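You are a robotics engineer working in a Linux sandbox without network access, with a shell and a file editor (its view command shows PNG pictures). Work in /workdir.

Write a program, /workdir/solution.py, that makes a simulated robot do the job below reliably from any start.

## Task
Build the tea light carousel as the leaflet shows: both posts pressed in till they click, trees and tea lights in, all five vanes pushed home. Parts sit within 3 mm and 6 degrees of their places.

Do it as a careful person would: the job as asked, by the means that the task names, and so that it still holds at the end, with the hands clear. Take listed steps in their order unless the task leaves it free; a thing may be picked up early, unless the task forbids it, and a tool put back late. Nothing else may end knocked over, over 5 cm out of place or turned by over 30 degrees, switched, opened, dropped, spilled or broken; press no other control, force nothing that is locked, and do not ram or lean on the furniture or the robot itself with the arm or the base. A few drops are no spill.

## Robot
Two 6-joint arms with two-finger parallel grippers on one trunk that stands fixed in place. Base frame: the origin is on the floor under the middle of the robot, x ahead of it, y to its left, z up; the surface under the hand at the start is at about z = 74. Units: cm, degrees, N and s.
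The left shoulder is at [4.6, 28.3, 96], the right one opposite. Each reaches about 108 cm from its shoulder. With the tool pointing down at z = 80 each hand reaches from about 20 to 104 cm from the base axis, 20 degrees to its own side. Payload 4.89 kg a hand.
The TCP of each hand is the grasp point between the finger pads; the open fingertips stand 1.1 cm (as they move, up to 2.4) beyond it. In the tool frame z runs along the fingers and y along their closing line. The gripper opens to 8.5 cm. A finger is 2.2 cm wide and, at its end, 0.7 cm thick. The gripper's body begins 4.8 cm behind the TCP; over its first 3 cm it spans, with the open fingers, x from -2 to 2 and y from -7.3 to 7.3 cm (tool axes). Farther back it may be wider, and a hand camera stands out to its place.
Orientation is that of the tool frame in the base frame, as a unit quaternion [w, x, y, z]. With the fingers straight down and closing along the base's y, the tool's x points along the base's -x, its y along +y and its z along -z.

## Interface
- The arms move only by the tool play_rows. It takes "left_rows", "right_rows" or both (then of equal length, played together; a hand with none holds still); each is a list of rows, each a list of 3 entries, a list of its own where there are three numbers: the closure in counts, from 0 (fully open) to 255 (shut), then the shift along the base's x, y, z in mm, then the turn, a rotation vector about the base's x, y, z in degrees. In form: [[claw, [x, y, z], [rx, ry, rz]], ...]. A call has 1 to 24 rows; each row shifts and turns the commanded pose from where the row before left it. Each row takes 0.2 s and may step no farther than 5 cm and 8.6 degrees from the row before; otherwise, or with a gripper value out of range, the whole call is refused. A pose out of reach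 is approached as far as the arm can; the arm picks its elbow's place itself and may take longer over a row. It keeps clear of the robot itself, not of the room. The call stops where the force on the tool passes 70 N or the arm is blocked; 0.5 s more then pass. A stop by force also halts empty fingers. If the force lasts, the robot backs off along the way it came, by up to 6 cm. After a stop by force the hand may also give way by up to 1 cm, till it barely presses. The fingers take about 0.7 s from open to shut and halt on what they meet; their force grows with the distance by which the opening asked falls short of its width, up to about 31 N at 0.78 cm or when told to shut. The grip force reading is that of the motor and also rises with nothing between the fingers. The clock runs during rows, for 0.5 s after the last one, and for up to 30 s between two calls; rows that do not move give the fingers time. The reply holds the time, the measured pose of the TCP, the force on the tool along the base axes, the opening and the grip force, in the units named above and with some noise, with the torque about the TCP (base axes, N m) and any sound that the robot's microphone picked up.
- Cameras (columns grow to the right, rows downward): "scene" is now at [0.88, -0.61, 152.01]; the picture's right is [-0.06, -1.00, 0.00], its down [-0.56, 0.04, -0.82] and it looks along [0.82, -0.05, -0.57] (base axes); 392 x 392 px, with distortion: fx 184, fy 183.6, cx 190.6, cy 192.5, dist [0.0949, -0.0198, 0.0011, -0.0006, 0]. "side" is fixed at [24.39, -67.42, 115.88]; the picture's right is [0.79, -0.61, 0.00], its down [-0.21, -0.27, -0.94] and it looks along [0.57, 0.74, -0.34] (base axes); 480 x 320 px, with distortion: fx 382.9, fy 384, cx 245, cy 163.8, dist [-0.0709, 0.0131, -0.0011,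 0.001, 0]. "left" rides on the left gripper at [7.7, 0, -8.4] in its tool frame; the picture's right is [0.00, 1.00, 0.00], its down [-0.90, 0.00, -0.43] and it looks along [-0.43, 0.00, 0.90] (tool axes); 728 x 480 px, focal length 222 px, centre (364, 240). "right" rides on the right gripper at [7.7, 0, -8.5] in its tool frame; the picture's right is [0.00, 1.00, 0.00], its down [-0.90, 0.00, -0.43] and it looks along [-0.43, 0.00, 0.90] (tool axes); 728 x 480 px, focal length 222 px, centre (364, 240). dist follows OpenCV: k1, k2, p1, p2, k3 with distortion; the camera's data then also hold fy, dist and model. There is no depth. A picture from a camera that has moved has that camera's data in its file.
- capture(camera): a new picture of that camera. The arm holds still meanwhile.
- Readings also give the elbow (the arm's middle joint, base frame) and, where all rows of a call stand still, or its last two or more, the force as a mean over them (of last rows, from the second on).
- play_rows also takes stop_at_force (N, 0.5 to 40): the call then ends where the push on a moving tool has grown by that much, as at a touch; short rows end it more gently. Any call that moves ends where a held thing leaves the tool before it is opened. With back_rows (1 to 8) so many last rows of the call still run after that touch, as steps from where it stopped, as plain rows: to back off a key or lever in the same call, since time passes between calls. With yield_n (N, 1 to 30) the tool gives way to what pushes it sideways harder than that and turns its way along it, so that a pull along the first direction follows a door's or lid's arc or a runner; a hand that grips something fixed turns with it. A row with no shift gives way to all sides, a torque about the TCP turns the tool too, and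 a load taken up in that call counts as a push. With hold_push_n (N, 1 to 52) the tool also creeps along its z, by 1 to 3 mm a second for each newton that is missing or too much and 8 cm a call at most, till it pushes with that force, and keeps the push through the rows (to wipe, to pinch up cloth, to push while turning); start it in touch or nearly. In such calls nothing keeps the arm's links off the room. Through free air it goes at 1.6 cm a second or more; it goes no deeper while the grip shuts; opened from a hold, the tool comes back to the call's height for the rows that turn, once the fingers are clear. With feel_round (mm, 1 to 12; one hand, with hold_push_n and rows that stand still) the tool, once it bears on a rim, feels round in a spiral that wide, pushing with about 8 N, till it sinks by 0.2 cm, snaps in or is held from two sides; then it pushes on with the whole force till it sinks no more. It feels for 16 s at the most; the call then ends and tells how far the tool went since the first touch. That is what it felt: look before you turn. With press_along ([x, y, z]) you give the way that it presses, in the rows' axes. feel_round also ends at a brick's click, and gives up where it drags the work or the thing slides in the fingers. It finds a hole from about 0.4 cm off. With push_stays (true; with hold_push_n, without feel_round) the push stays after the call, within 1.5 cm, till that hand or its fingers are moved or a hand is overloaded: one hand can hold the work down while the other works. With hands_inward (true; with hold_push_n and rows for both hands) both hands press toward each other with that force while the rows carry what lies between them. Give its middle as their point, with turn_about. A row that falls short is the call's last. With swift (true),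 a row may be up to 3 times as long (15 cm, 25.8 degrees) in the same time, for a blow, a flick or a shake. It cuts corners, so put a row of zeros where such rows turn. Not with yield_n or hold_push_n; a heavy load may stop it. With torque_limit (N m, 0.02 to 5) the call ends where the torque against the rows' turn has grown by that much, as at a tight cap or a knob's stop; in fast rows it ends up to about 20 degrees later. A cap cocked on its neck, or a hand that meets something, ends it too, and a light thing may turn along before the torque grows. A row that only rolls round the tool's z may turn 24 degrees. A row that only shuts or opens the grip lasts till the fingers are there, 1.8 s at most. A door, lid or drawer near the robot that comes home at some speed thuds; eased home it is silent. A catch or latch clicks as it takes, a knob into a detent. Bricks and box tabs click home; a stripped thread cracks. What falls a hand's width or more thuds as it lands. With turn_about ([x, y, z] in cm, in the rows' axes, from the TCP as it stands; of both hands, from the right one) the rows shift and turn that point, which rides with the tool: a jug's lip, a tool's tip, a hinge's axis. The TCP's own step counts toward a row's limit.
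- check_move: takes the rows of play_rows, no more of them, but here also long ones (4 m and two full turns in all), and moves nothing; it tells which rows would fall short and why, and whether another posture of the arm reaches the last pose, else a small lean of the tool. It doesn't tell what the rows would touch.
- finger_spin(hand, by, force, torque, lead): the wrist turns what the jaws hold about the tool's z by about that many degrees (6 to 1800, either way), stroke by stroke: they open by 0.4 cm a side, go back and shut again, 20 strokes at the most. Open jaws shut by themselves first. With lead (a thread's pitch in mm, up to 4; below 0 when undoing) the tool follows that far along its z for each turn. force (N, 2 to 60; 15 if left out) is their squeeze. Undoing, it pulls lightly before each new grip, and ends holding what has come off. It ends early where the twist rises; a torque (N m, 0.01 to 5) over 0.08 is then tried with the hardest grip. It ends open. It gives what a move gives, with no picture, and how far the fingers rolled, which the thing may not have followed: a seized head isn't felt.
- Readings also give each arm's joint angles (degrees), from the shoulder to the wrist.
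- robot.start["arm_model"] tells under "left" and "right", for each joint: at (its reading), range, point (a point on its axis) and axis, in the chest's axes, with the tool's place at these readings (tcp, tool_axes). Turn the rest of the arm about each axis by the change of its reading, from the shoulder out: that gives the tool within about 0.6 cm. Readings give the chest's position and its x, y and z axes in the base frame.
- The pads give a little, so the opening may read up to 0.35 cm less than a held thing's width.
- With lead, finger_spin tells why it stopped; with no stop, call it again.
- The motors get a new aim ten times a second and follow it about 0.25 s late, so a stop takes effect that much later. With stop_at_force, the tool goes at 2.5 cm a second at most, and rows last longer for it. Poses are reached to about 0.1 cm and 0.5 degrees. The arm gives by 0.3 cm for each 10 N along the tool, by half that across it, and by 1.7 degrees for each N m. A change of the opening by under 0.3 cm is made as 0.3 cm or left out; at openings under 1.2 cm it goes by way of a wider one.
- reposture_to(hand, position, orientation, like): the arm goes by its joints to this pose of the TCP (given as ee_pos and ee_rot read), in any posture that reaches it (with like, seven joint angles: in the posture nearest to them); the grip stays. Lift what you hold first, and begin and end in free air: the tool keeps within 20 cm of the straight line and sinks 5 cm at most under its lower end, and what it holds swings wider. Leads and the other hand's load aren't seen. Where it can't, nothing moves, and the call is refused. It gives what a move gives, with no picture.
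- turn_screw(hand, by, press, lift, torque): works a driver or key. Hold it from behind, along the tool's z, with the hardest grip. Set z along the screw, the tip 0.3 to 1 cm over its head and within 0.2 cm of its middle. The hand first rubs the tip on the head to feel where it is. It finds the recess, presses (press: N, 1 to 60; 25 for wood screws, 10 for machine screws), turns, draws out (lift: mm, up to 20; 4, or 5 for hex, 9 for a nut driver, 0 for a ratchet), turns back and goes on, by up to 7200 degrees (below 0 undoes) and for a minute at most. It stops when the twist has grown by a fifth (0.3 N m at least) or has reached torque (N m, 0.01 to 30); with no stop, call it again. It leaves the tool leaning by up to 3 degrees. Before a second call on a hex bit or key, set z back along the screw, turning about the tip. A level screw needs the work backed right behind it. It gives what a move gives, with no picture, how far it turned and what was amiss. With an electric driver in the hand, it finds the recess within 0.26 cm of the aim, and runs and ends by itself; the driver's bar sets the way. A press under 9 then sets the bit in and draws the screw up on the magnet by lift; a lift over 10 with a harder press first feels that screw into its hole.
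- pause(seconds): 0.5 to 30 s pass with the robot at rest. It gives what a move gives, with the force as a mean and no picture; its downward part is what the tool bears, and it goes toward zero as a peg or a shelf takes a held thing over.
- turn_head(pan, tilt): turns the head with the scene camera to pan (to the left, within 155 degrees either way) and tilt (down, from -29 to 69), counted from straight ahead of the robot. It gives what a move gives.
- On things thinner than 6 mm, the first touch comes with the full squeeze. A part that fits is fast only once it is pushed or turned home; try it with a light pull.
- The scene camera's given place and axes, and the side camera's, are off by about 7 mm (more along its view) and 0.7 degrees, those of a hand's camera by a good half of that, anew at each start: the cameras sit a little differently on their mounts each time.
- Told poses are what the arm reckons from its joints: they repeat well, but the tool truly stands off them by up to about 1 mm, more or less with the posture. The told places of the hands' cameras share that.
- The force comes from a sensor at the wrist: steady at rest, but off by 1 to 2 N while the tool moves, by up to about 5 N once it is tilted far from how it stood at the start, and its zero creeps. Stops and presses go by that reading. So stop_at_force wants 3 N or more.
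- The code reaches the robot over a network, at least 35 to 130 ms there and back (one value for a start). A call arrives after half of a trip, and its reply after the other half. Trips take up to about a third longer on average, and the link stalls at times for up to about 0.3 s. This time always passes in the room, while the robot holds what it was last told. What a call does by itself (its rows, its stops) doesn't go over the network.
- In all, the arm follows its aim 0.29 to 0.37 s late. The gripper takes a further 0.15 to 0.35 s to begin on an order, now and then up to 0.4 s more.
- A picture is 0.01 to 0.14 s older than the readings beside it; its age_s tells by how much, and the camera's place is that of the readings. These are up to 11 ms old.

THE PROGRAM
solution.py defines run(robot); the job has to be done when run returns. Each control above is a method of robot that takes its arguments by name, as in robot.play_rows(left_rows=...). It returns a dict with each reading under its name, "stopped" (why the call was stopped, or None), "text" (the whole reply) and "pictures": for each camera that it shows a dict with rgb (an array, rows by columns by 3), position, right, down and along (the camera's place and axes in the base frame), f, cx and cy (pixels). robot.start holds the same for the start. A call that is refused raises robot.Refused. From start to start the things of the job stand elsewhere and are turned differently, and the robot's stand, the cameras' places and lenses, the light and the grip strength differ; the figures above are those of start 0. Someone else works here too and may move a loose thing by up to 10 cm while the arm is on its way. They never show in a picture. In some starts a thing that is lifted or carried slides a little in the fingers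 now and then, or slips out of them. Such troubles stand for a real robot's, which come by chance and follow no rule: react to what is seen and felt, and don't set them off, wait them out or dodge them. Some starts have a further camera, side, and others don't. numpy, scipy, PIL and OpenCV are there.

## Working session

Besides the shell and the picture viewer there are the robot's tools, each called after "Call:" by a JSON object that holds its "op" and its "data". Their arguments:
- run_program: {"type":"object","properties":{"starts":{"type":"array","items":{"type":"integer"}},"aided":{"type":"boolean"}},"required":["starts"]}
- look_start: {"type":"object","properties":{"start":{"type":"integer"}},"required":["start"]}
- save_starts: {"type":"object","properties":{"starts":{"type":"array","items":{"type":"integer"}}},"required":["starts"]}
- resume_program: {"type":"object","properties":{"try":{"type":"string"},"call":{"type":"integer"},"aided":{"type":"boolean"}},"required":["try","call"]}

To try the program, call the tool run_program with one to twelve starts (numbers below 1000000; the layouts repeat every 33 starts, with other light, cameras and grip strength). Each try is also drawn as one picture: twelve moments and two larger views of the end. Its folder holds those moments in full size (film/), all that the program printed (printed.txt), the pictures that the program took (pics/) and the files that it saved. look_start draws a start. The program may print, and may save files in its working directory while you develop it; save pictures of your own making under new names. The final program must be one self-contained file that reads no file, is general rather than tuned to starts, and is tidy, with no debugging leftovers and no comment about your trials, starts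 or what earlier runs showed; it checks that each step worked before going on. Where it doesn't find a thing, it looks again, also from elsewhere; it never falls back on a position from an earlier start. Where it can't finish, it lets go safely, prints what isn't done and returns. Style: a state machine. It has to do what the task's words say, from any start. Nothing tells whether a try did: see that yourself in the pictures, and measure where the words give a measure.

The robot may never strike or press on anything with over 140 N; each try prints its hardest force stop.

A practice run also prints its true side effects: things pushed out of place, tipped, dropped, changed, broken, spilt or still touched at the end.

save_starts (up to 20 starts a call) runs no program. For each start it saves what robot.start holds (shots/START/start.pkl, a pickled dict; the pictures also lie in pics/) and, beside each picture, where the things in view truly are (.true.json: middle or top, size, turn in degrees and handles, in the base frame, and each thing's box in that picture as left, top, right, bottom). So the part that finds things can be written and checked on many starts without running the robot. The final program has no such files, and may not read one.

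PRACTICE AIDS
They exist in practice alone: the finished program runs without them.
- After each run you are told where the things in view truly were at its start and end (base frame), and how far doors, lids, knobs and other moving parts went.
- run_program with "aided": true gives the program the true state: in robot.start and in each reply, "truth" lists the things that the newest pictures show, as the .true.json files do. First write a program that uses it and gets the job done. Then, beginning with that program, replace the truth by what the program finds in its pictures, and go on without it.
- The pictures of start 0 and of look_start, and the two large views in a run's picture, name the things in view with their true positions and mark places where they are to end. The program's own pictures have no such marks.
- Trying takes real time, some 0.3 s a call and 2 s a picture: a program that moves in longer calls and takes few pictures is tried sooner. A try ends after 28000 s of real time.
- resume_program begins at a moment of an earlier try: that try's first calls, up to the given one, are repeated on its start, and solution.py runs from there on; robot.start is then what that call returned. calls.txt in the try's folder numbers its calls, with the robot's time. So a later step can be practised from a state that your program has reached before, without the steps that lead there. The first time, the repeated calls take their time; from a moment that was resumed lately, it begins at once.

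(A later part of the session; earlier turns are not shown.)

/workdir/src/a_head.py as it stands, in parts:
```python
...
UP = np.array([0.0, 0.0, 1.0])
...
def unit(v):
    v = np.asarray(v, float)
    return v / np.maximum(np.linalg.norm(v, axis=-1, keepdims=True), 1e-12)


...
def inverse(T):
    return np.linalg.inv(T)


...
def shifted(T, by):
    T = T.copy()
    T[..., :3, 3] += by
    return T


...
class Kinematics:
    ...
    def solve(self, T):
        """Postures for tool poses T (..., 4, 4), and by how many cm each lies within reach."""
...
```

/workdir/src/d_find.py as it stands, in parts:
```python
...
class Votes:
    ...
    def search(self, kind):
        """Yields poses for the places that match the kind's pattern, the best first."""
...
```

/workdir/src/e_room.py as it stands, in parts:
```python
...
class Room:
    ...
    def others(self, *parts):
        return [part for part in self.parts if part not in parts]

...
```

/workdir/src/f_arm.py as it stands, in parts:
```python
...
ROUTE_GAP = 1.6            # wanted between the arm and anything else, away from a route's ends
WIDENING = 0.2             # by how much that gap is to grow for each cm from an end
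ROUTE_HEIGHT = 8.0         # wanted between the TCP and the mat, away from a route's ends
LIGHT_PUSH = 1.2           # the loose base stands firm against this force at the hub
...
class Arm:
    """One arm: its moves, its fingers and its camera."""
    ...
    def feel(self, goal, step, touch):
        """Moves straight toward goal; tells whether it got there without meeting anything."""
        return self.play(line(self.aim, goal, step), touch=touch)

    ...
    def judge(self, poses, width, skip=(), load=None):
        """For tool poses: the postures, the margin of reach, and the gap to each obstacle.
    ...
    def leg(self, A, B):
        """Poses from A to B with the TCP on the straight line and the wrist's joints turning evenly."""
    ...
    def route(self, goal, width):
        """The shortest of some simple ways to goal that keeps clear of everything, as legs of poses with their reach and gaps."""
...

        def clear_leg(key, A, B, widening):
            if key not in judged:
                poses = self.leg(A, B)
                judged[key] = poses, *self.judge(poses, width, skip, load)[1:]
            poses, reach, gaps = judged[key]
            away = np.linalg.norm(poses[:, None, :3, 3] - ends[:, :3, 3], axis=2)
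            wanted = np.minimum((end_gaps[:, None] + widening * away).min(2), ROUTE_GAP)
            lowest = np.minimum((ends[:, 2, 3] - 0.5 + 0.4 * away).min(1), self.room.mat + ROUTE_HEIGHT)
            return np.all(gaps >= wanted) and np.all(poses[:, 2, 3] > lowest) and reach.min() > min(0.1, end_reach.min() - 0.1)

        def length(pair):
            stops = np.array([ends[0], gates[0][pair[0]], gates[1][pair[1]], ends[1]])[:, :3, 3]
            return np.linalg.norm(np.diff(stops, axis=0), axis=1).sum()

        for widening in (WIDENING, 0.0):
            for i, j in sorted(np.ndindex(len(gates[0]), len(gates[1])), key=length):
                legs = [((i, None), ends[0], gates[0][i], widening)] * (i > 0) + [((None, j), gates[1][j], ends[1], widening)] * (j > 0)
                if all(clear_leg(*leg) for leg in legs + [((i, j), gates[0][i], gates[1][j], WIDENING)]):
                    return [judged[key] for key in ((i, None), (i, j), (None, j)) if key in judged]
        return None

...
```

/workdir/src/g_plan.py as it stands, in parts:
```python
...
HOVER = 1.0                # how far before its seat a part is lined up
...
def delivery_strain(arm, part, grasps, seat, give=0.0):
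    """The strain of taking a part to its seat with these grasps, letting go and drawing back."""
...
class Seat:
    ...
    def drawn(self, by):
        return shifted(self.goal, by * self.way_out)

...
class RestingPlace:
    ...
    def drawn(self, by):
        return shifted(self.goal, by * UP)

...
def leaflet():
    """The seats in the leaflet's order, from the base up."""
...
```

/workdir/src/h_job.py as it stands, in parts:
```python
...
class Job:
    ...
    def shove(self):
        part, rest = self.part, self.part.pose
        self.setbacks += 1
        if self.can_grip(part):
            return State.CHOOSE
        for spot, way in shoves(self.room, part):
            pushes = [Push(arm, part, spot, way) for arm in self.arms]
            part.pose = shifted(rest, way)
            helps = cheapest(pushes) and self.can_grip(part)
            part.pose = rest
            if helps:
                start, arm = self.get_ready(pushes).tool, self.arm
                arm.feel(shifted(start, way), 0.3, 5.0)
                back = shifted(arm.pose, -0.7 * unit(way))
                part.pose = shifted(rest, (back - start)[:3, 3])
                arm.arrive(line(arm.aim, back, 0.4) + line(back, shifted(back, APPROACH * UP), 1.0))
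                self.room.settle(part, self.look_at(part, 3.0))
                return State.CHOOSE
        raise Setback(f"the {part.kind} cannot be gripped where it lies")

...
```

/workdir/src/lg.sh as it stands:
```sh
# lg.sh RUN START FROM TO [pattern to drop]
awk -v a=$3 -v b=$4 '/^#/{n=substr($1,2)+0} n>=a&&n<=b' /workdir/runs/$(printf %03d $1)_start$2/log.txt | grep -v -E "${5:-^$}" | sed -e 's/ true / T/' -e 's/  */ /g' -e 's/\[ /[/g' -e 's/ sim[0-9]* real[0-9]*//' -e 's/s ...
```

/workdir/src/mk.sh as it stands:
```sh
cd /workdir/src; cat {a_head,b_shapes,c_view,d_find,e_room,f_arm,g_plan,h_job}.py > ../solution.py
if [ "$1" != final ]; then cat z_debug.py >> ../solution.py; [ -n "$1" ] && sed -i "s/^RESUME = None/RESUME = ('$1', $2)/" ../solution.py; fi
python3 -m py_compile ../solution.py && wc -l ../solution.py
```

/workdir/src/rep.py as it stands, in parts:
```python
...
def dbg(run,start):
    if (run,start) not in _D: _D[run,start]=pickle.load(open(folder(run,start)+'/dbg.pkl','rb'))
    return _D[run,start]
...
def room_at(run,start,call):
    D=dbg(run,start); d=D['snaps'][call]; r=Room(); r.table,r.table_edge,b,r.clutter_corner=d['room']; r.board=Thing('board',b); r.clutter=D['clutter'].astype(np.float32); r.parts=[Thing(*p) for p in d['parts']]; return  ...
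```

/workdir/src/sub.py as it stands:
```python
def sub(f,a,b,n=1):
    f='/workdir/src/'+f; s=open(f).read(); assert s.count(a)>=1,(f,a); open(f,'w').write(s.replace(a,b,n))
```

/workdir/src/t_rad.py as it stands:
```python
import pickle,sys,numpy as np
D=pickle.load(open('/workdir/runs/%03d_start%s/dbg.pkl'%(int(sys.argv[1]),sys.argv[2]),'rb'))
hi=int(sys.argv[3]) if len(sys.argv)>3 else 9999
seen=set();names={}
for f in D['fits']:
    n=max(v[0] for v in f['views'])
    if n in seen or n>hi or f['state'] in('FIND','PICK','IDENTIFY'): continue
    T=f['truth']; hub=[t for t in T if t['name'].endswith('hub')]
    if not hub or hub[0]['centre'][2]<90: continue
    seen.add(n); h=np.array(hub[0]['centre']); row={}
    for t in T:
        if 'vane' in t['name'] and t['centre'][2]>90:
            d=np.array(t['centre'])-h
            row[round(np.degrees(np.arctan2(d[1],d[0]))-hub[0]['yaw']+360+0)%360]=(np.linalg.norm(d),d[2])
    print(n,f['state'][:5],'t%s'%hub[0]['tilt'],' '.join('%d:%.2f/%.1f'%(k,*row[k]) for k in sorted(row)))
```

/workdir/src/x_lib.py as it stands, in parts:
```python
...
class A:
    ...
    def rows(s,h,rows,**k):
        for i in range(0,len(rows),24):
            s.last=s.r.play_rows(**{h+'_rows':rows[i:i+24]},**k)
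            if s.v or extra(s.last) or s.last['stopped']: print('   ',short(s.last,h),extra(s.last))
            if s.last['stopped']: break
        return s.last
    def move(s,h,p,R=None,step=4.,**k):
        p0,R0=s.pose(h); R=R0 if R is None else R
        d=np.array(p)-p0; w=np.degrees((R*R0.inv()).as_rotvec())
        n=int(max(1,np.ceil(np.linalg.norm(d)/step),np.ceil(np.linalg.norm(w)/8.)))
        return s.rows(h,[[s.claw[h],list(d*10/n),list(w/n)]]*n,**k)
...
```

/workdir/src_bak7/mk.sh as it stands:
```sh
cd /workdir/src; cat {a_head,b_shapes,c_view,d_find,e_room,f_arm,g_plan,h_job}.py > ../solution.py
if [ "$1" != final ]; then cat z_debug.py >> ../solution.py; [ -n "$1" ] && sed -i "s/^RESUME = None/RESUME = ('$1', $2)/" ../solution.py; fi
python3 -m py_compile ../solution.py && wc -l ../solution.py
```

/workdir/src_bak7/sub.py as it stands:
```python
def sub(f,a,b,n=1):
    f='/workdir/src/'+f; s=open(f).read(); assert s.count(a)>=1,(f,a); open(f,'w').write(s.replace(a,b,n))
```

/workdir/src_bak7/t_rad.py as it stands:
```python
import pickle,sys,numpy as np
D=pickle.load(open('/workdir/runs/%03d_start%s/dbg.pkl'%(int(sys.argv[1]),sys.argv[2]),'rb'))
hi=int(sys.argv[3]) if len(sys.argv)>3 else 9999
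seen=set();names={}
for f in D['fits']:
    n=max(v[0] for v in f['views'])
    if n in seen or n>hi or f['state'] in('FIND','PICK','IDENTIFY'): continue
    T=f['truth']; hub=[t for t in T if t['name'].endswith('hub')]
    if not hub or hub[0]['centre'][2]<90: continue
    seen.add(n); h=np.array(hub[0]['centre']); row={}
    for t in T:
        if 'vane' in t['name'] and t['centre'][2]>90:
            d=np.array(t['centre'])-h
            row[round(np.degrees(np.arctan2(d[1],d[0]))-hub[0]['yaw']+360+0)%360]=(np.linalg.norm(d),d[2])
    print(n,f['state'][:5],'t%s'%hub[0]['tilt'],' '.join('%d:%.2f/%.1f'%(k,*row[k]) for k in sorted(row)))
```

```bash
cd /workdir/src; python3 - <<'E'
from sub import sub
sub('h_job.py','arm.feel(shifted(start, way), 0.3, 5.0)','arm.feel(shifted(start, way), 0.3, 10.0)')
E
cat > t_route2.py <<'E'
exec(open('/workdir/src/rep.py').read().split("if __name__")[0]+"\n"+"def room_at"+open('/workdir/src/rep.py').read().split("def room_at")[1])
np.set_printoptions(suppress=True, linewidth=200, precision=2)
D=dbg(46,11); room=room_at(46,11,935)
class R: start=D['start']
arm=Arm(R,'right',room)
f=D['fits'][10]; tool=f['views'][0][2]; w=f['views'][0][4]
pose=f['pose']@f['members'][0][1]
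part=min([p for p in room.parts if p.kind=='vane'],key=lambda p:np.linalg.norm(p.middle-pose[:3,3]))
part.pose=pose; arm.aim=tool; arm.held=part; arm.in_hand=inverse(tool)@pose
seats=leaflet()
for s,(i,h) in zip(seats,D['snaps'][935]['seats']): s.part=None if i is None else room.parts[i]
seat=[s for s in seats if not s.part][0]
seats[-1].bearer.move(D['fits'][6]['pose'])
print(seat.bearing, delivery_strain(arm,part,inverse(arm.in_hand)[None],seat,0.25))
goal=seat.drawn(seat.depth+HOVER+1.5)@inverse(arm.in_hand)
print(arm.kinematics.solve(np.array([tool,goal])))
print(arm.route(goal,w) is not None)
load=(part.shape,arm.in_hand)
print([p.kind for p in room.others(part)])
def G(end,r,b): return shifted(end,r*UP+b*unit((arm.kinematics.shoulder - end[:3, 3]) * [1, 1, 0]))
for A,B in [(tool,G(tool,23,12)),(tool,G(tool,4,16)),(G(goal,9,7),goal),(G(goal,4,16),goal),(G(goal,8,0),goal),(G(tool,23,12),G(goal,4,16)),(G(tool,23,12),G(goal,8,0)),(G(tool,4,16),G(goal,4,16))]:
    P=arm.leg(A,B); q,reach,g=arm.judge(P,w,(part,),load); print(A[:3,3],B[:3,3],'reach',reach.min().round(2),'gaps',g.min(1)[g.min(1)<2], np.flatnonzero(g.min(1)<2))
E
python3 t_route2.py
```

```text
-69.50148657791902 [0.02]
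(array([[ 28.82,  36.06, -25.89,  -1.07,  -0.59, -92.07],
       [ 16.66,  44.86, -20.9 ,  30.74,  -2.94,  83.8 ]]), array([11.53, 12.77]))
False
['base', 'turntable', 'bridge', 'hub', 'vane', 'vane', 'vane', 'vane', 'tree', 'tree', 'light', 'light', 'post', 'post', 'spindle']
[69.03  7.69 79.52] [ 59.61   0.26 102.52] reach 11.89 gaps [1.83 0.17] [8 9]
[69.03  7.69 79.52] [56.47 -2.21 83.52] reach 12.45 gaps [1.39] [9]
[ 80.17  -8.11 105.34] [86.53 -5.2  96.34] reach 12.77 gaps [] []
[ 71.98 -11.85 100.34] [86.53 -5.2  96.34] reach 12.77 gaps [] []
[ 86.53  -5.2  104.34] [86.53 -5.2  96.34] reach 11.0 gaps [] []
[ 59.61   0.26 102.52] [ 71.98 -11.85 100.34] reach 13.04 gaps [] []
[ 59.61   0.26 102.52] [ 86.53  -5.2  104.34] reach 10.67 gaps [] []
[56.47 -2.21 83.52] [ 71.98 -11.85 100.34] reach 13.04 gaps [] []
```

```bash
cd /workdir/src; python3 - <<'E'
from sub import sub
sub('f_arm.py','def clear_leg(key, A, B, widening):','def clear_leg(key, A, B, roomy):')
sub('f_arm.py','''            wanted = np.minimum((end_gaps[:, None] + widening * away).min(2), ROUTE_GAP)
''','''            wanted = np.minimum((end_gaps[:, None] + 0.2 * roomy * away).min(2), ROUTE_GAP if roomy else ROUTE_GAP / 2)
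''')
sub('f_arm.py','''        for widening in (WIDENING, 0.0):''','''        for roomy in (True, False):    # if need be, the first and last legs may pass closer to things''')
sub('f_arm.py','''gates[0][i], widening)] * (i > 0) + [((None, j), gates[1][j], ends[1], widening)]''','''gates[0][i], roomy)] * (i > 0) + [((None, j), gates[1][j], ends[1], roomy)]''')
sub('f_arm.py','''gates[1][j], WIDENING)]''','''gates[1][j], True)]''')
sub('f_arm.py','''WIDENING = 0.2             # by how much that gap is to grow for each cm from an end
''','')
E
python3 t_route2.py | sed -n 4p; python3 t_route.py | tail -1; bash mk.sh
```

```text
False
[(array([ 94.49,  36.13, 101.72]), np.float64(0.97)), (array([82.51,  6.94, 88.93]), np.float64(2.73)), (array([83.49,  4.13, 83.72]), np.float64(1.64))]
2371 ../solution.py
```

Call:
{"op": "run_program", "data": {"starts": [7,8,12,13,14,15], "aided": true}}

```text
start 7: the program ran to its end; ended at 1634 s after 846 calls; force stops 0; side effects: none; picture: runs/047_start7/film.png
truly, at the start (base frame, cm): carousel turntable middle [79.9, 27.2, 76.5], turned 117.0 degrees; wooden tree middle [97.3, 45.8, 77.5], turned -70.0 degrees; beeswax tea light middle [62.3, 10.5, 75.4], turned -49.0 degrees; wooden tree middle [73.3, 35.7, 77.5], turned 156.0 degrees; beeswax tea light middle [68.4, -24.0, 75.7], turned 114.0 degrees; carousel bridge middle [68.9, 6.3, 75.4], turned -85.0 degrees; carousel spindle middle [90.4, 36.0, 82.4], turned -90.0 degrees; carousel hub middle [79.2, -4.1, 75.9], turned -112.0 degrees; carousel vane middle [89.7, -7.5, 75.7], turned 0.0 degrees; carousel vane middle [89.7, -14.5, 75.7], turned 0.0 degrees; carousel vane middle [89.7, -21.5, 75.7], turned 0.0 degrees; carousel vane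 middle [78.7, -14.5, 75.7], turned 0.0 degrees; carousel vane middle [78.7, -21.5, 75.7], turned 0.0 degrees; carousel post middle [90.4, 43.0, 81.7], turned -90.0 degrees; carousel post middle [90.4, 29.0, 81.7], turned -90.0 degrees; carousel project board middle [80.4, 10.0, 75.1], turned -90.0 degrees
truly, at the end (base frame, cm): carousel turntable middle [83.9, 10.1, 78.6], turned 83.0 degrees; wooden tree middle [84.2, 13.0, 80.5], turned -93.0 degrees; beeswax tea light middle [90.7, 10.1, 77.7], turned -48.0 degrees; wooden tree middle [83.5, 7.2, 80.5], turned 131.0 degrees; beeswax tea light middle [76.9, 10.0, 77.7], turned 138.0 degrees; carousel bridge middle [83.8, 10.0, 88.4], turned -90.0 degrees; carousel spindle middle [83.8, 10.0, 86.2], turned -116.0 degrees; carousel hub middle [83.7, 9.8, 93.4], turned 65.0 degrees; carousel vane middle [89.0, 9.0, 93.2], turned -9.0 degrees; carousel vane middle [84.6, 4.4, 93.1], turned -81.0 degrees; carousel vane middle [78.9, 7.3, 93.1], turned -153.0 degrees; carousel vane middle [86.1, 14.6, 93.3], turned 63.0 degrees; carousel vane middle [79.8, 13.6, 93.2], turned 135.0 degrees; carousel post middle [83.9, 2.8, 82.4], turned -114.0 degrees; carousel post middle [83.9, 17.2, 82.4], turned -102.0 degrees; carousel base middle [83.9, 10.0, 76.4], turned -90.0 degrees
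miss tree; miss tree; miss post; miss bridge; miss vane; miss vane; miss vane; miss vane; miss vane; miss vane; miss vane; miss vane; too long
calls 846 sim 1634 real 4211

start 8: the program ran to its end; ended at 1230 s after 606 calls; force stops 0; side effects: none; picture: runs/047_start8/film.png
truly, at the start (base frame, cm): carousel turntable middle [74.4, 19.0, 76.8], turned -90.0 degrees; wooden tree middle [94.9, 35.5, 77.5], turned 58.0 degrees; beeswax tea light middle [64.7, -14.9, 75.7], turned 53.0 degrees; wooden tree middle [83.2, 21.2, 77.5], turned -126.0 degrees; beeswax tea light middle [65.2, -26.3, 75.7], turned 146.0 degrees; carousel bridge middle [66.1, -2.0, 75.4], turned -99.0 degrees; carousel spindle middle [90.4, 26.0, 82.4], turned -90.0 degrees; carousel hub middle [78.4, -16.5, 75.9], turned -90.0 degrees; carousel vane middle [89.7, -17.5, 75.7], turned 0.0 degrees; carousel vane middle [89.7, -24.5, 75.7], turned 0.0 degrees; carousel vane middle [89.7, -31.5, 75.7], turned 0.0 degrees; carousel vane middle [78.7, -24.5, 75.7], turned 0.0 degrees; carousel vane middle [78.7, -31.5, 75.7], turned 0.0 degrees; carousel post middle [90.4, 33.0, 81.7], turned -90.0 degrees; carousel post middle [90.4, 19.0, 81.7], turned -90.0 degrees; carousel project board middle [80.4, 0.0, 75.1], turned -90.0 degrees
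truly, at the end (base frame, cm): carousel turntable middle [83.9, 0.0, 78.6], turned -87.0 degrees; wooden tree middle [83.7, 2.9, 80.5], turned 42.0 degrees; beeswax tea light middle [90.8, 0.0, 77.7], turned 77.0 degrees; wooden tree middle [84.0, -2.9, 80.5], turned -153.0 degrees; beeswax tea light middle [76.9, 0.1, 77.7], turned 158.0 degrees; carousel bridge middle [83.8, 0.1, 88.4], turned -90.0 degrees; carousel spindle middle [83.8, 0.0, 86.2], turned -150.0 degrees; carousel hub middle [83.6, 0.0, 93.4], turned 51.0 degrees; carousel vane middle [83.3, -5.4, 93.2], turned -94.0 degrees; carousel vane middle [88.7, -1.9, 93.3], turned -21.0 degrees; carousel vane middle [80.7, 4.5, 93.2], turned 123.0 degrees; carousel vane middle [87.1, 4.2, 93.3], turned 51.0 degrees; carousel vane middle [78.4, -1.4, 93.1], turned -166.0 degrees; carousel post middle [83.9, -7.2, 82.4], turned -114.0 degrees; carousel post middle [83.9, 7.2, 82.4], turned -102.0 degrees
miss tree; miss spindle; miss spindle; the carousel is built
calls 606 sim 1230 real 2939

start 12: the program ran to its end; ended at 1496 s after 742 calls; force stops 0; side effects: none; picture: runs/047_start12/film.png
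truly, at the start (base frame, cm): carousel turntable middle [80.5, 16.4, 76.5], turned 72.0 degrees; wooden tree middle [70.3, 34.1, 77.5], turned 95.0 degrees; beeswax tea light middle [68.4, -19.0, 75.7], turned -90.0 degrees; wooden tree middle [74.5, 26.1, 77.5], turned 177.0 degrees; beeswax tea light middle [67.4, -34.9, 75.7], turned 149.0 degrees; carousel bridge middle [66.9, -1.0, 75.4], turned -73.0 degrees; carousel spindle middle [90.4, 26.0, 82.4], turned -90.0 degrees; carousel hub middle [74.4, -14.0, 75.9], turned 172.0 degrees; carousel vane middle [89.7, -17.5, 75.7], turned 0.0 degrees; carousel vane middle [89.7, -24.5, 75.7], turned 0.0 degrees; carousel vane middle [89.7, -31.5, 75.7], turned 0.0 degrees; carousel vane middle [78.7, -24.5, 75.7], turned 0.0 degrees; carousel vane middle [78.7, -31.5, 75.7], turned 0.0 degrees; carousel post middle [90.4, 33.0, 81.7], turned -90.0 degrees; carousel post middle [90.4, 19.0, 81.7], turned -90.0 degrees; carousel project board middle [80.4, 0.0, 75.1], turned -90.0 degrees
truly, at the end (base frame, cm): carousel turntable middle [83.9, 0.0, 78.6], turned 90.0 degrees; wooden tree middle [83.9, -2.8, 80.5], turned 64.0 degrees; beeswax tea light middle [77.0, 0.0, 77.7], turned -78.0 degrees; wooden tree middle [83.9, 2.9, 80.5], turned 158.0 degrees; beeswax tea light middle [90.7, 0.0, 77.7], turned 158.0 degrees; carousel bridge middle [83.8, 0.0, 88.4], turned -90.0 degrees; carousel spindle middle [83.8, -0.1, 86.2], turned 179.0 degrees; carousel hub middle [83.7, -0.3, 93.4], turned -15.0 degrees; carousel vane middle [88.9, -1.7, 93.2], turned -16.0 degrees; carousel vane middle [86.6, 4.2, 93.4], turned 56.0 degrees; carousel vane middle [78.5, -2.2, 93.0], turned -161.0 degrees; carousel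 vane middle [83.9, -5.6, 93.1], turned -88.0 degrees; carousel vane middle [80.3, 4.0, 93.2], turned 128.0 degrees; carousel post middle [83.9, -7.2, 82.4], turned -113.0 degrees; carousel post middle [83.9, 7.2, 82.4], turned -102.0 degrees
miss tree; PICK: the light is no longer there
miss vane; miss vane; the carousel is built
calls 742 sim 1496 real 3647

start 13: the program ran to its end; ended at 1692 s after 872 calls; force stops 0; side effects: none; picture: runs/047_start13/film.png
truly, at the start (base frame, cm): carousel turntable middle [73.0, 25.9, 76.5], turned -124.0 degrees; wooden tree middle [77.8, 36.0, 77.5], turned 86.0 degrees; beeswax tea light middle [65.8, -21.1, 75.7], turned -178.0 degrees; wooden tree middle [78.7, 14.9, 77.5], turned -19.0 degrees; beeswax tea light middle [70.9, -28.1, 75.7], turned 102.0 degrees; carousel bridge middle [64.2, 5.0, 75.4], turned 89.0 degrees; carousel spindle middle [90.4, 26.0, 82.4], turned -90.0 degrees; carousel hub middle [78.4, -16.5, 75.9], turned -90.0 degrees; carousel vane middle [89.7, -17.5, 75.7], turned 0.0 degrees; carousel vane middle [89.7, -24.5, 75.7], turned 0.0 degrees; carousel vane middle [89.7, -31.5, 75.7], turned 0.0 degrees; carousel vane middle [78.7, -24.5, 75.7], turned 0.0 degrees; carousel vane middle [78.7, -31.5, 75.7], turned 0.0 degrees; carousel post middle [90.4, 33.0, 81.7], turned -90.0 degrees; carousel post middle [90.4, 19.0, 81.7], turned -90.0 degrees; carousel base middle [83.9, 0.0, 76.4], turned -90.0 degrees
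truly, at the end (base frame, cm): carousel turntable middle [83.9, 0.0, 78.6], turned -91.0 degrees; wooden tree middle [83.8, -2.8, 80.5], turned 55.0 degrees; beeswax tea light middle [77.0, 0.0, 77.7], turned -165.0 degrees; wooden tree middle [84.0, 2.9, 80.5], turned -27.0 degrees; beeswax tea light middle [90.8, -0.1, 77.7], turned 114.0 degrees; carousel bridge middle [84.0, -0.1, 88.4], turned 90.0 degrees; carousel spindle middle [84.0, -0.1, 86.2], turned 167.0 degrees; carousel hub middle [84.1, -0.3, 93.4], turned 56.0 degrees; carousel vane middle [84.2, -5.7, 93.1], turned -90.0 degrees; carousel vane middle [89.3, -1.9, 93.1], turned -18.0 degrees; carousel vane middle [78.7, -2.0, 93.2], turned -163.0 degrees; carousel vane middle [87.3, 4.2, 93.2], turned 54.0 degrees; carousel vane middle [80.9, 4.1, 93.3], turned 126.0 degrees; carousel post middle [83.9, -7.2, 82.4], turned -114.0 degrees; carousel post middle [83.9, 7.2, 82.4], turned -102.0 degrees; carousel project board middle [80.4, 0.0, 75.1], turned -90.0 degrees
miss turntable; miss turntable; miss post; miss post; miss post; miss post; miss post; miss post; miss post; miss post; miss bridge; miss bridge; miss spindle; miss spindle; miss spindle; miss spindle; miss spindle; miss spindle; miss spindle; miss spindle; miss spindle; miss spindle; miss vane; miss vane; miss vane; miss vane; miss vane; miss vane; miss vane; miss vane; miss vane; miss vane; miss vane; miss vane; miss vane; miss vane; miss vane; miss vane; too long
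calls 872 sim 1692 real 4311

start 14: the program ran to its end; ended at 1545 s after 836 calls; force stops 0; side effects: none; picture: runs/047_start14/film.png
truly, at the start (base frame, cm): carousel turntable middle [74.4, 19.0, 76.8], turned -90.0 degrees; wooden tree middle [73.3, 34.9, 77.5], turned 83.0 degrees; beeswax tea light middle [69.8, -16.4, 75.7], turned -80.0 degrees; wooden tree middle [77.3, 26.0, 77.5], turned 150.0 degrees; beeswax tea light middle [85.3, -39.7, 74.8], turned -159.0 degrees; carousel bridge middle [65.9, 8.1, 75.4], turned 94.0 degrees; carousel spindle middle [90.4, 26.0, 82.4], turned -90.0 degrees; carousel hub middle [81.1, -14.4, 75.9], turned -10.0 degrees; carousel vane middle [89.7, -17.5, 75.7], turned 0.0 degrees; carousel vane middle [89.7, -24.5, 75.7], turned 0.0 degrees; carousel vane middle [89.7, -31.5, 75.7], turned 0.0 degrees; carousel vane middle [78.7, -24.5, 75.7], turned 0.0 degrees; carousel vane middle [78.7, -31.5, 75.7], turned 0.0 degrees; carousel post middle [90.4, 33.0, 81.7], turned -90.0 degrees; carousel post middle [90.4, 19.0, 81.7], turned -90.0 degrees; carousel project board middle [80.4, 0.0, 75.1], turned -90.0 degrees
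truly, at the end (base frame, cm): carousel turntable middle [83.9, 0.0, 78.6], turned -90.0 degrees; wooden tree middle [83.9, 2.9, 80.5], turned 56.0 degrees; beeswax tea light middle [90.8, 0.0, 77.7], turned -67.0 degrees; wooden tree middle [83.9, -2.9, 80.5], turned 108.0 degrees; beeswax tea light middle [77.0, 0.0, 77.7], turned -97.0 degrees; carousel bridge middle [83.8, 0.1, 88.4], turned 90.0 degrees; carousel spindle middle [83.9, 0.0, 86.2], turned -168.0 degrees; carousel hub middle [83.9, -0.1, 93.4], turned 125.0 degrees; carousel vane middle [83.8, -5.4, 93.2], turned -92.0 degrees; carousel vane middle [78.7, -1.5, 93.2], turned -164.0 degrees; carousel vane middle [80.9, 4.5, 93.2], turned 123.0 degrees; carousel vane middle [89.0, -1.7, 93.3], turned -17.0 degrees; carousel vane middle [87.2, 4.2, 93.2], turned 52.0 degrees; carousel post middle [83.9, -7.2, 82.4], turned -114.0 degrees; carousel post middle [83.9, 7.2, 82.4], turned -102.0 degrees
TRANSPORT: the light slipped out of the fingers
miss vane; miss vane; miss vane; miss vane; miss vane; miss vane; miss vane; miss vane; miss vane; miss vane; miss vane; miss vane; miss vane; miss vane; miss vane; miss vane; miss vane; miss vane; miss vane; INSERT: the vane does not go in
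miss vane; the carousel is built
calls 836 sim 1545 real 3672

start 15: the program ran to its end; ended at 1580 s after 858 calls; force stops 0; side effects: none; picture: runs/047_start15/film.png
truly, at the start (base frame, cm): carousel turntable middle [85.5, 11.2, 76.5], turned 51.0 degrees; wooden tree middle [76.0, 27.6, 77.5], turned -166.0 degrees; beeswax tea light middle [68.9, -23.1, 75.7], turned -46.0 degrees; wooden tree middle [80.3, 22.4, 77.5], turned -86.0 degrees; beeswax tea light middle [77.6, -43.3, 75.3], turned -147.0 degrees; carousel bridge middle [72.9, -5.0, 75.4], turned -90.0 degrees; carousel spindle middle [95.4, 21.0, 82.4], turned -90.0 degrees; carousel hub middle [85.4, -22.2, 75.9], turned -80.0 degrees; carousel vane middle [94.7, -22.5, 75.7], turned 0.0 degrees; carousel vane middle [94.7, -29.5, 75.7], turned 0.0 degrees; carousel vane middle [94.7, -36.5, 75.7], turned 0.0 degrees; carousel vane middle [83.7, -29.5, 75.7], turned 0.0 degrees; carousel vane middle [83.7, -36.5, 75.7], turned 0.0 degrees; carousel post middle [95.4, 28.0, 81.7], turned -90.0 degrees; carousel post middle [95.4, 14.0, 81.7], turned -90.0 degrees
truly, at the end (base frame, cm): carousel turntable middle [88.9, -5.0, 78.6], turned 95.0 degrees; wooden tree middle [89.2, -7.8, 80.5], turned 171.0 degrees; beeswax tea light middle [95.7, -5.0, 77.7], turned -37.0 degrees; wooden tree middle [88.6, -2.1, 80.5], turned -98.0 degrees; beeswax tea light middle [81.9, -5.0, 77.7], turned -107.0 degrees; carousel bridge middle [89.0, -5.1, 88.4], turned -90.0 degrees; carousel spindle middle [89.0, -5.1, 86.2], turned -113.0 degrees; carousel hub middle [89.2, -5.3, 93.4], turned 127.0 degrees; carousel vane middle [94.3, -6.9, 93.1], turned -19.0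 degrees; carousel vane middle [89.1, -10.7, 93.1], turned -91.0 degrees; carousel vane middle [84.0, -6.9, 93.3], turned -163.0 degrees; carousel vane middle [92.3, -0.9, 93.2], turned 53.0 degrees; carousel vane middle [86.0, -0.9, 93.3], turned 125.0 degrees; carousel post middle [88.9, -12.2, 82.4], turned -119.0 degrees; carousel post middle [88.9, 2.2, 82.4], turned -101.0 degrees
miss light; miss light; miss light; miss light; miss light; miss light; miss light; miss light; miss light; miss light; miss light; miss light; miss light; miss light; miss light; miss light; miss light; miss light; miss light; miss light; miss light; miss light; INSERT: the light does not go in
miss vane; the carousel is built
calls 858 sim 1580 real 4014
```

```bash
cd /workdir/src; for s in 7 8 12 13 14 15; do echo "== $s"; python3 t_rad.py 47 $s | tail -1; done; for k in turntable tree post bridge spindle hub light; do echo "== $k"; python3 t_nudge.py $k 47 | sed -e 's/rad/r/g' -e 's/fw/f/g' -e 's/sd/s/g' -e 's/0\././g' -e 's/47\///g'; done; grep -n "plan .* light\|SETBACK" /workdir/runs/047_start15/log.txt | head; grep -n "^#" /workdir/runs/047_start15/log.txt | grep -E "PICK|RECOVER" | head -8
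```

```text
== 7
822 GAUGE t2 70:5.45/-0.2 143:5.37/-0.1 214:5.46/-0.1 286:5.38/-0.3 358:5.56/-0.4
== 8
605 INSPE t1 72:5.36/-0.2 144:5.39/-0.3 216:5.41/-0.2 289:5.44/-0.1 359:5.47/-0.1
== 12
740 GAUGE t2 0:5.39/-0.2 72:5.35/0.0 143:5.49/-0.2 215:5.55/-0.4 287:5.31/-0.3
== 13
849 INSPE t0 71:5.72/-0.3 142:5.68/-0.3 215:5.41/-0.2 288:5.45/-0.2 359:5.41/-0.2
== 14
835 INSPE t0 70:5.39/-0.2 144:5.30/-0.2 218:5.35/-0.1 287:5.42/-0.2 358:5.50/-0.2
== 15
855 GAUGE t2 70:5.44/-0.1 142:5.41/-0.3 216:5.35/-0.3 288:5.39/-0.2 359:5.44/-0.1
== turntable
12 l p30 n1 r.08 f.08 s-.02 | 13 l p30 n3 r.09 f-.11 s-.06 | 14 l p30 n1 r.06 f.08 s-.04 | 15 l p30 n1 r-.03 f.03 s-.05 | 7 l p30 n1 r.08 f.08 s-.03 | 8 l p30 n1 r.01 f.07 s-.04
== tree
12 l p30 n2 r-.17 f.18 s.03 | 12 l p30 n1 r.15 f.15 s-.01 | 13 l p30 n1 r.04 f-.02 s.09 | 13 l p30 n1 r.20 f.20 s-.03 | 14 l p30 n1 r.12 f.10 s-.07 | 14 l p30 n1 r-.01 f.01 s.01 | 15 l p30 n1 r-.02 f.01 s-.02 | 15 l p30 n1 r.16 f.15 s-.06 | 7 l p30 n2 r-.23 f.23 s.04 | 7 l p30 n2 r.24 f.24 s-.04 | 8 l p30 n2 r-.13 f.13 s-.03 | 8 l p30 n1 r.14 f.14 s.00
== post
12 l p45 n1 r-.01 f.06 s.00 | 12 l p45 n1 r.04 f.07 s.00 | 13 l p45 n7 r-.08 f-.06 s-.12 | 13 l p45 n3 r-.07 f-.15 s-.04 | 14 l p45 n1 r-.04 f.04 s-.03 | 14 l p45 n1 r.01 f-.00 s-.01 | 15 l p45 n1 r.04 f.02 s-.04 | 15 l p45 n1 r-.03 f.01 s-.03 | 7 l p45 n1 r.01 f-.00 s.01 | 7 l p45 n2 r.07 f.13 s.01 | 8 l p45 n1 r-.02 f.08 s-.00 | 8 l p45 n1 r.02 f.03 s-.01
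== bridge
12 r p30 n1 r.01 f.01 s.01 | 13 l p30 n3 r-.08 f-.10 s-.02 | 14 l p30 n1 r.04 f.04 s.02 | 15 r p30 n1 r.05 f.09 s-.00 | 7 l p20 n2 r.18 f.18 s-.01 | 8 l p30 n1 r.04 f.04 s.03
== spindle
12 l p55 n1 r.10 f.12 s-.05 | 13 l p55 n11 r.19 f-.22 s-.08 | 14 l p55 n1 r-.04 f.02 s-.04 | 15 l p55 n1 r-.02 f.02 s.00 | 7 l p55 n1 r-.04 f.02 s-.05 | 8 l p55 n3 r-.00 f-.03 s-.05
== hub
12 l p30 n1 r-.01 f.05 s.00 | 13 r p30 n1 r.05 f.05 s-.00 | 14 r p30 n1 r.08 f.09 s.00 | 15 r p30 n1 r.07 f.07 s.01 | 7 r p30 n1 r.08 f.08 s.04 | 8 r p30 n1 r-.05 f.05 s-.01
== light
12 r p30 n1 r.05 f.05 s-.06 | 12 r p30 n1 r-.04 f.04 s.03 | 13 r p30 n1 r.02 f-.02 s-.01 | 13 r p30 n1 r.03 f.03 s-.01 | 14 r p30 n1 r-.05 f.05 s.02 | 14 r p30 n1 r.02 f.02 s.01 | 15 r p30 n1 r.01 f-.01 s.04 | 15 r p30 n24 r.08 f.07 s-.04 | 15 r p30 n1 r.02 f.02 s.01 | 7 l p30 n1 r.00 f.01 s.05 | 7 r p30 n1 r-.06 f.06 s-.02 | 8 l p30 n1 r.14 f.14 s.01 | 8 r p30 n1 r-.02 f.02 s.01
105:   plan right light [ 77.62 -43.38  75.45] -> [82.15 -4.96 76.84] cost 1.3 pitch 30
133:   plan right light [ 68.9  -23.07  75.98] -> [95.73 -5.01 76.82] cost 1.2 pitch 30
369:  !!! SETBACK in INSERT 1
382:  !!! SETBACK in RELEASE 2
384:   plan right light [ 72.28 -22.59  75.81] -> [95.79 -5.   76.78] cost 1.2 pitch 30
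35:#74 PICK sim175 real371
59:#102 PICK sim241 real525
85:#129 PICK sim290 real648
110:#162 PICK sim360 real803
138:#193 PICK sim409 real920
370:#333 RECOVER sim585 real1422
389:#352 PICK sim622 real1495
417:#386 PICK sim688 real1643
```

```bash
cd /workdir/src; sed -n 133,175p /workdir/runs/047_start15/log.txt | sed -e 's/ true / T/' -e 's/  */ /g' | cut -c1-170; echo ...; sed -n 355,384p /workdir/runs/047_start15/log.txt | sed -e 's/ true / T/' -e 's/  */ /g' | cut -c1-170
```

```text
 plan right light [ 68.9 -23.07 75.98] -> [95.73 -5.01 76.82] cost 1.2 pitch 30
#185 AIM sim394 real892
 f69 best base v[187, 189] s0.86 [88.85 -4.97 76.26] t0.1 y0 d[ 0.02 0.05 -0.05] r0.1 T[88.9 -5. 76.4] t0 y-90.0
#189 FIND sim402 real906
 f70 settle light v[191, 193] s0.88 [ 68.86 -23.11 76. ] t2.4 y120 d[-0.05 -0.04 0.03] r2.6 T[ 68.9 -23.1 75.7] t0 y-46.0
#193 PICK sim409 real920
 f71 fit light v[195] s0.86 [ 68.84 -23.12 76.02] t2.4 y120 d[-0.02 -0.01 0.01] r0.3 T[ 68.9 -23.1 75.7] t0 y-46.0
 f72 fit light v[191, 193, 195] s0.87 [ 68.85 -23.11 76. ] t2.4 y120 d[-0. -0. 0.] r0.1 T[ 68.9 -23.1 75.7] t0 y-46.0
 f73 fit light v[199] s0.79 [ 68.79 -23.16 78.51] t2.2 y120 d[ 0.02 -0. 0.06] r0.1 T[ 68.9 -23.1 78.2] t0 y-46.0
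#199 TRANSPORT sim419 real941
#200 ALIGN sim424 real953
 f74 fit light v[202] s0.81 [95.8 -4.96 79.24] t0.3 y132 d[ 0.02 -0. -0.02] r0.5 T[95.9 -4.9 78.9] t2 y-34.0
 f75 best base v[202] s0.74 [88.87 -4.99 76.27] t0.1 y0 d[ 0.02 -0.02 0.01] r0.1 T[88.9 -5. 76.4] t0 y-90.0
 target [95.24 -5.06 80.27] way [-0. -0. 1.]
#202 INSERT sim426 real958
 #203 r 5 [95.35, -5.01, 80.52] [-1.25, 0.69, -0.65] w 3.76 
 #204 r 3 [95.32, -5.02, 80.46] [-2.27, 0.78, 0.57] w 3.76 
 #205 r 5 [95.3, -5.01, 81.44] [-1.56, 0.73, -0.87] w 3.76 
 !!! MISS light
#205 ALIGN sim430 real971
 f76 fit light v[207] s0.82 [95.69 -4.96 79.28] t0.5 y132 d[ 0.02 0. -0.01] r0.2 T[95.7 -4.9 79. ] t3 y-34.0
 f77 best base v[207] s0.79 [88.82 -5.03 76.27] t0.1 y-0 d[-0.03 -0.06 0.01] r0.1 T[88.9 -5. 76.4] t0 y-90.0
 target [95.16 -5.13 80.28] way [-0. -0. 1.]
#207 INSERT sim432 real975
 #208 r 5 [95.36, -5.09, 80.47] [-1.03, 1.45, -0.38] w 3.76 
 #209 r 3 [95.34, -5.09, 80.42] [-1.29, 1.17, 0.33] w 3.76 
 #210 r 3 [95.33, -5.11, 80.38] [-1.77, 1.04, 0.97] w 3.76 
 #211 r 5 [95.3, -5.09, 81.27] [-1.82, 1.31, -0.71] w 3.76 
 !!! MISS light
#211 ALIGN sim438 real995
 f78 fit light v[213] s0.82 [95.69 -5.13 79.25] t0.8 y132 d[ 0.02 0. -0.02] r0.7 T[95.7 -5.1 79. ] t3 y-35.0
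 f79 best base v[213] s0.77 [88.86 -4.99 76.27] t0.2 y0 d[ 0.01 -0.02 0.01] r0.1 T[88.9 -5. 76.4] t0 y-90.0
 target [95.21 -5.06 80.31] way [-0. -0. 1.]
#213 INSERT sim439 real999
 #214 r 5 [95.14, -5.05, 80.61] [-0.83, 1.19, 0.8] w 3.76 
 #215 r 3 [95.16, -5.05, 80.57] [0.23, 1.33, 2.32] w 3.76 
 #216 r 5 [95.13, -5.04, 81.41] [-0.32, 1.55, -1.02] w 3.76 
 !!! MISS light
#216 ALIGN sim444 real1016
 f80 fit light v[218] s0.84 [95.82 -4.99 79.41] t0.5 y132 d[0.12 0.03 0.2 ] r0.3 T[95.7 -5. 79.2] t2 y-34.0
 SLIP 0.24 0.3 [95.82 -4.99 79.41] t0.5 T[95.7 -5. 79.2] t2 y-34.0
 f81 best base v[218] s0.74 [88.85 -4.99 76.27] t0.1 y0 d[ 0. -0.02 0. ] r0.1 T[88.9 -5. 76.4] t0 y-90.0
 target [95.06 -5.08 80.36] way [-0. -0. 1.]
...
 #324 r 5 [94.24, -5.14, 80.67] [-1.47, 0.73, -0.12] w 3.72 
 #325 r 3 [94.24, -5.11, 80.54] [-1.21, 1.21, -0.04] w 3.72 
 #326 r 3 [94.24, -5.11, 80.54] [-0.92, 1.31, 2.08] w 3.72 
 #327 r 5 [94.22, -5.13, 81.46] [-0.68, 0.46, -0.72] w 3.72 
 !!! MISS light
#327 ALIGN sim577 real1404
 f118 fit light v[329] s0.87 [95.67 -5.04 79.24] t0.2 y132 d[ 0. -0. -0.] r0.0 T[95.2 -5.1 79.1] t0 y-35.0
 f119 best base v[329] s0.75 [88.89 -5.01 76.27] t0.2 y0 d[ 0.04 -0.04 0.01] r0.1 T[88.9 -5. 76.4] t0 y-90.0
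 target [94.6 -5.17 80.4 ] way [-0. -0. 1.]
#329 INSERT sim579 real1409
 #330 r 5 [94.37, -5.36, 80.67] [-1.55, 1.08, -0.3] w 3.72 
 #331 r 3 [94.37, -5.36, 80.56] [-1.26, 1.24, -0.49] w 3.72 
 #332 r 3 [94.37, -5.36, 80.55] [-0.95, 1.23, 1.6] w 3.72 
 #333 r 5 [94.3, -5.38, 81.43] [-1.63, 0.69, -0.86] w 3.72 
 !!! SETBACK in INSERT 1
#333 RECOVER sim585 real1422
#333 TRANSPORT sim585 real1423
#334 ALIGN sim590 real1435
 f120 fit light v[336] s0.86 [ 72.08 -22.62 76.84] t0.4 y126 d[-0.04 0. -0.03] r0.6 T[ 71.7 -22.6 76.7] t0 y-42.0
 target [ 71.06 -22.62 78.08] way [0. 0. 1.]
#336 INSERT sim592 real1440
 #337 r 5 [71.14, -22.6, 78.35] [-0.85, 0.96, -0.32] w 3.72 
 #338 r 3 [71.13, -22.61, 78.24] [-0.87, 0.87, -0.27] w 3.72 
 #339 r 3 [71.13, -22.62, 78.13] [-1.13, 1.1, -0.16] w 3.72 
 #340 r 3 [71.15, -22.62, 78.03] [-1.63, 1.32, -0.24] w 3.72 
 #341 r 3 [71.14, -22.61, 77.98] [-1.46, 1.28, 1.45] w 3.72 
#341 RELEASE sim599 real1456
 !!! SETBACK in RELEASE 2
#344 CHOOSE sim603 real1466
 plan right light [ 72.28 -22.59 75.81] -> [95.79 -5. 76.78] cost 1.2 pitch 30
```

```bash
cd /workdir/src; cat > t_ins.py <<'E'
import re,sys,numpy as np
def nums(s): return np.array([float(x) for x in re.findall(r'-?\d+\.?\d*',s)])
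kind=sys.argv[3]; L=open('/workdir/runs/%03d_start%s/log.txt'%(int(sys.argv[1]),sys.argv[2])).read().split('\n')
cur=None;st=None;rows=[]
for l in L:
    m=re.match(r'\s+plan (\w+) (\w+) ',l)
    if m:
        cur=m[2]
        if cur==kind: print('PLAN',m[1])
    if cur!=kind: continue
    m=re.match(r'#(\d+) (\w+)',l)
    if m:
        if st=='INSERT' and rows:
            P=np.array([r[0] for r in rows]); d=(P-tg)@way; i=d.argmin(); off=P[i]-tg
            side=np.cross([0,0,1],way) if abs(way[2])<0.5 else np.array([0,1,0])
            print('  #%s %s | %s | depth %.2f off z%.2f s%.2f %s F%s -> %s'%(n,est,bear,-d[i],(off-way*d[i])[2],off@side,(off-way*d[i]).round(2) if abs(way[2])>0.5 else '',(rows[i][1]-rows[0][1]).round(1),m[2]))
        st=m[2]; n=m[1]; rows=[]
    m=re.search(r'f\d+ (fit|best) (\S+) v\S+ s(\S+) \[(.*?)\] t(\S+) y(\S+) d.*true \[(.*?)\] t(\S+)',l)
    if m and st=='ALIGN':
        s='s%s e%s t%s/%s'%(m[3],(nums(m[4])-nums(m[7])).round(2),m[5],m[8])
        if m[1]=='fit': est=s; bear=''
        else: bear=s
    m=re.match(r'\s+target \[(.*?)\] way \[(.*?)\]',l)
    if m: tg,way=nums(m[1]),nums(m[2])
    m=re.match(r'\s+#\d+ [lr] \d+ \[(.*?)\] \[(.*?)\]',l)
    if m and st=='INSERT': rows.append((nums(m[1]),nums(m[2])))
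E
python3 t_ins.py 47 14 vane | sed -e 's/  */ /g' -e 's/0\././g' | head -34
```

```text
PLAN right
 #419 s.85 e[-.06 -.08 .01] t3.2/31 | s.62 e[ .05 . -.05] t.2/0 | depth 1.75 off z.11 s-.12 F[ 1. -2.2 .3] -> TURN_HUB
PLAN right
 #466 s.80 e[-.16 -.02 .15] t33.8/34 | s.73 e[ .01 -.08 -.01] t3.6/4 | depth .55 off z.09 s-.03 F[ .7 -1.6 .4] -> ALIGN
 #476 s.80 e[-.1 -.07 .14] t33.5/33 | s.76 e[ .02 -.07 -.01] t3.6/3 | depth .50 off z.10 s-.10 F[ 1.1 -2.2 .3] -> ALIGN
 #486 s.80 e[-.08 -.04 .11] t33.8/34 | s.76 e[ . -.06 -.01] t3.6/3 | depth .49 off z-.00 s-.05 F[ 1. -2.4 -.1] -> ALIGN
 #496 s.79 e[-.02 -.08 .12] t33.8/34 | s.76 e[ .09 -.05 -.01] t3.6/3 | depth 1.69 off z.19 s-.17 F[ .7 -1.4 1.1] -> TURN_HUB
PLAN right
 #542 s.78 e[-.05 -.04 .07] t35.0/36 | s.73 e[ .01 -.1 -.01] t5.0/5 | depth 1.91 off z.17 s-.10 F[ 1. -1.8 .1] -> TURN_HUB
PLAN right
 #589 s.80 e[-.04 -.05 . ] t31.3/32 | s.71 e[ .02 -.05 -.02] t5.1/5 | depth .28 off z.19 s-.12 F[ .6 -1.6 .2] -> ALIGN
 #597 s.80 e[ .01 -.11 -.04] t31.4/32 | s.74 e[-.04 -.09 -.02] t5.1/5 | depth .24 off z.29 s-.17 F[ .8 -1.7 -.1] -> ALIGN
 #605 s.80 e[-.01 -.07 .02] t31.5/32 | s.67 e[ .02 .03 -.02] t5.1/5 | depth .24 off z.12 s-.05 F[ 1.1 -2.3 -.1] -> ALIGN
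 #613 s.81 e[-.01 -.06 .03] t31.3/32 | s.65 e[ .02 .03 -.02] t5.0/5 | depth .22 off z.35 s-.14 F[ .7 -1.9 .6] -> ALIGN
 #621 s.81 e[-.06 -.1 .04] t31.6/32 | s.67 e[ .03 -.09 -.02] t5.0/5 | depth .23 off z.37 s-.18 F[ 1.2 -1.9 .2] -> ALIGN
 #629 s.81 e[-.06 -.09 .06] t31.4/32 | s.69 e[-.02 .03 -.02] t5.0/5 | depth .22 off z.01 s.01 F[ 1.4 -2.1 . ] -> ALIGN
 #637 s.81 e[-.01 -.04 .05] t31.4/32 | s.65 e[-.02 .04 -.02] t5.0/6 | depth .13 off z.47 s-.21 F[ .3 -1.3 .3] -> ALIGN
 #644 s.80 e[ . -.01 .06] t31.9/32 | s.66 e[ .01 .05 -.02] t5.0/6 | depth .26 off z.32 s.03 F[ .9 -1.9 .7] -> ALIGN
 #652 s.80 e[-.07 -.09 -.01] t31.4/32 | s.71 e[-.01 -.07 -.02] t5.0/6 | depth .23 off z.14 s-.26 F[ 1.1 -2.5 .1] -> ALIGN
 #660 s.81 e[ .01 -.1 .09] t31.1/32 | s.66 e[ .01 -.05 -.02] t5.0/6 | depth .23 off z.34 s-.01 F[ 1.4 -1.8 .2] -> ALIGN
 #668 s.81 e[-.01 -.04 .09] t31.6/32 | s.60 e[ . .04 -.02] t5.0/6 | depth .23 off z.24 s-.30 F[ 1.2 -2.3 -.1] -> ALIGN
 #676 s.81 e[-.01 -.1 .06] t31.2/32 | s.70 e[-.02 -.09 -.02] t5.0/5 | depth .26 off z.17 s.10 F[ 1.9 -1.6 .6] -> ALIGN
 #684 s.81 e[-.06 -.07 .09] t31.2/32 | s.68 e[-.01 -.08 -.02] t5.0/6 | depth .23 off z.06 s-.22 F[ .9 -2.7 -.4] -> ALIGN
 #692 s.80 e[-.02 -.04 .01] t31.5/32 | s.66 e[ . -.07 -.02] t5.0/5 | depth .17 off z.45 s-.04 F[ 1.1 -1.3 .3] -> ALIGN
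 #699 s.81 e[-.06 -.06 .06] t31.5/32 | s.62 e[-.01 -.06 -.02] t5.0/6 | depth .24 off z.27 s-.34 F[ 1.7 -2.2 -.1] -> ALIGN
 #707 s.81 e[-.03 -.09 -.01] t31.5/32 | s.66 e[-.03 -.05 -.02] t5.0/6 | depth .21 off z.13 s.12 F[ 2. -1.7 .3] -> ALIGN
 #715 s.81 e[-.07 -.06 .04] t31.2/32 | s.66 e[ .07 -.06 -.02] t5.0/6 | depth .26 off z-.03 s-.16 F[ 1.7 -2.3 .3] -> RECOVER
 #724 s.83 e[-.03 -.02 .06] t1.3/2 | | depth .08 off z.00 s-.03 [ .09 -.03 . ] F[ .2 -.4 2.4] -> RELEASE
PLAN right
 #749 s.82 e[-.05 -.04 .04] t33.8/33 | s.69 e[ .03 -.07 -.03] t5.7/6 | depth .20 off z.15 s-.14 F[ .9 -1.1 -.1] -> ALIGN
 #756 s.81 e[-.06 -.03 .07] t33.8/33 | s.71 e[ .07 -.03 -.03] t5.7/6 | depth 1.51 off z.23 s-.15 F[ 1.7 -1.6 .8] -> TURN_HUB
PLAN right
 #800 s.79 e[-.05 -.06 .01] t3.0/30 | s.65 e[ .06 .02 -.02] t2.3/3 | depth 1.52 off z.14 s-.13 F[ .8 -1. -.4] -> TURN_HUB
PLAN right
```

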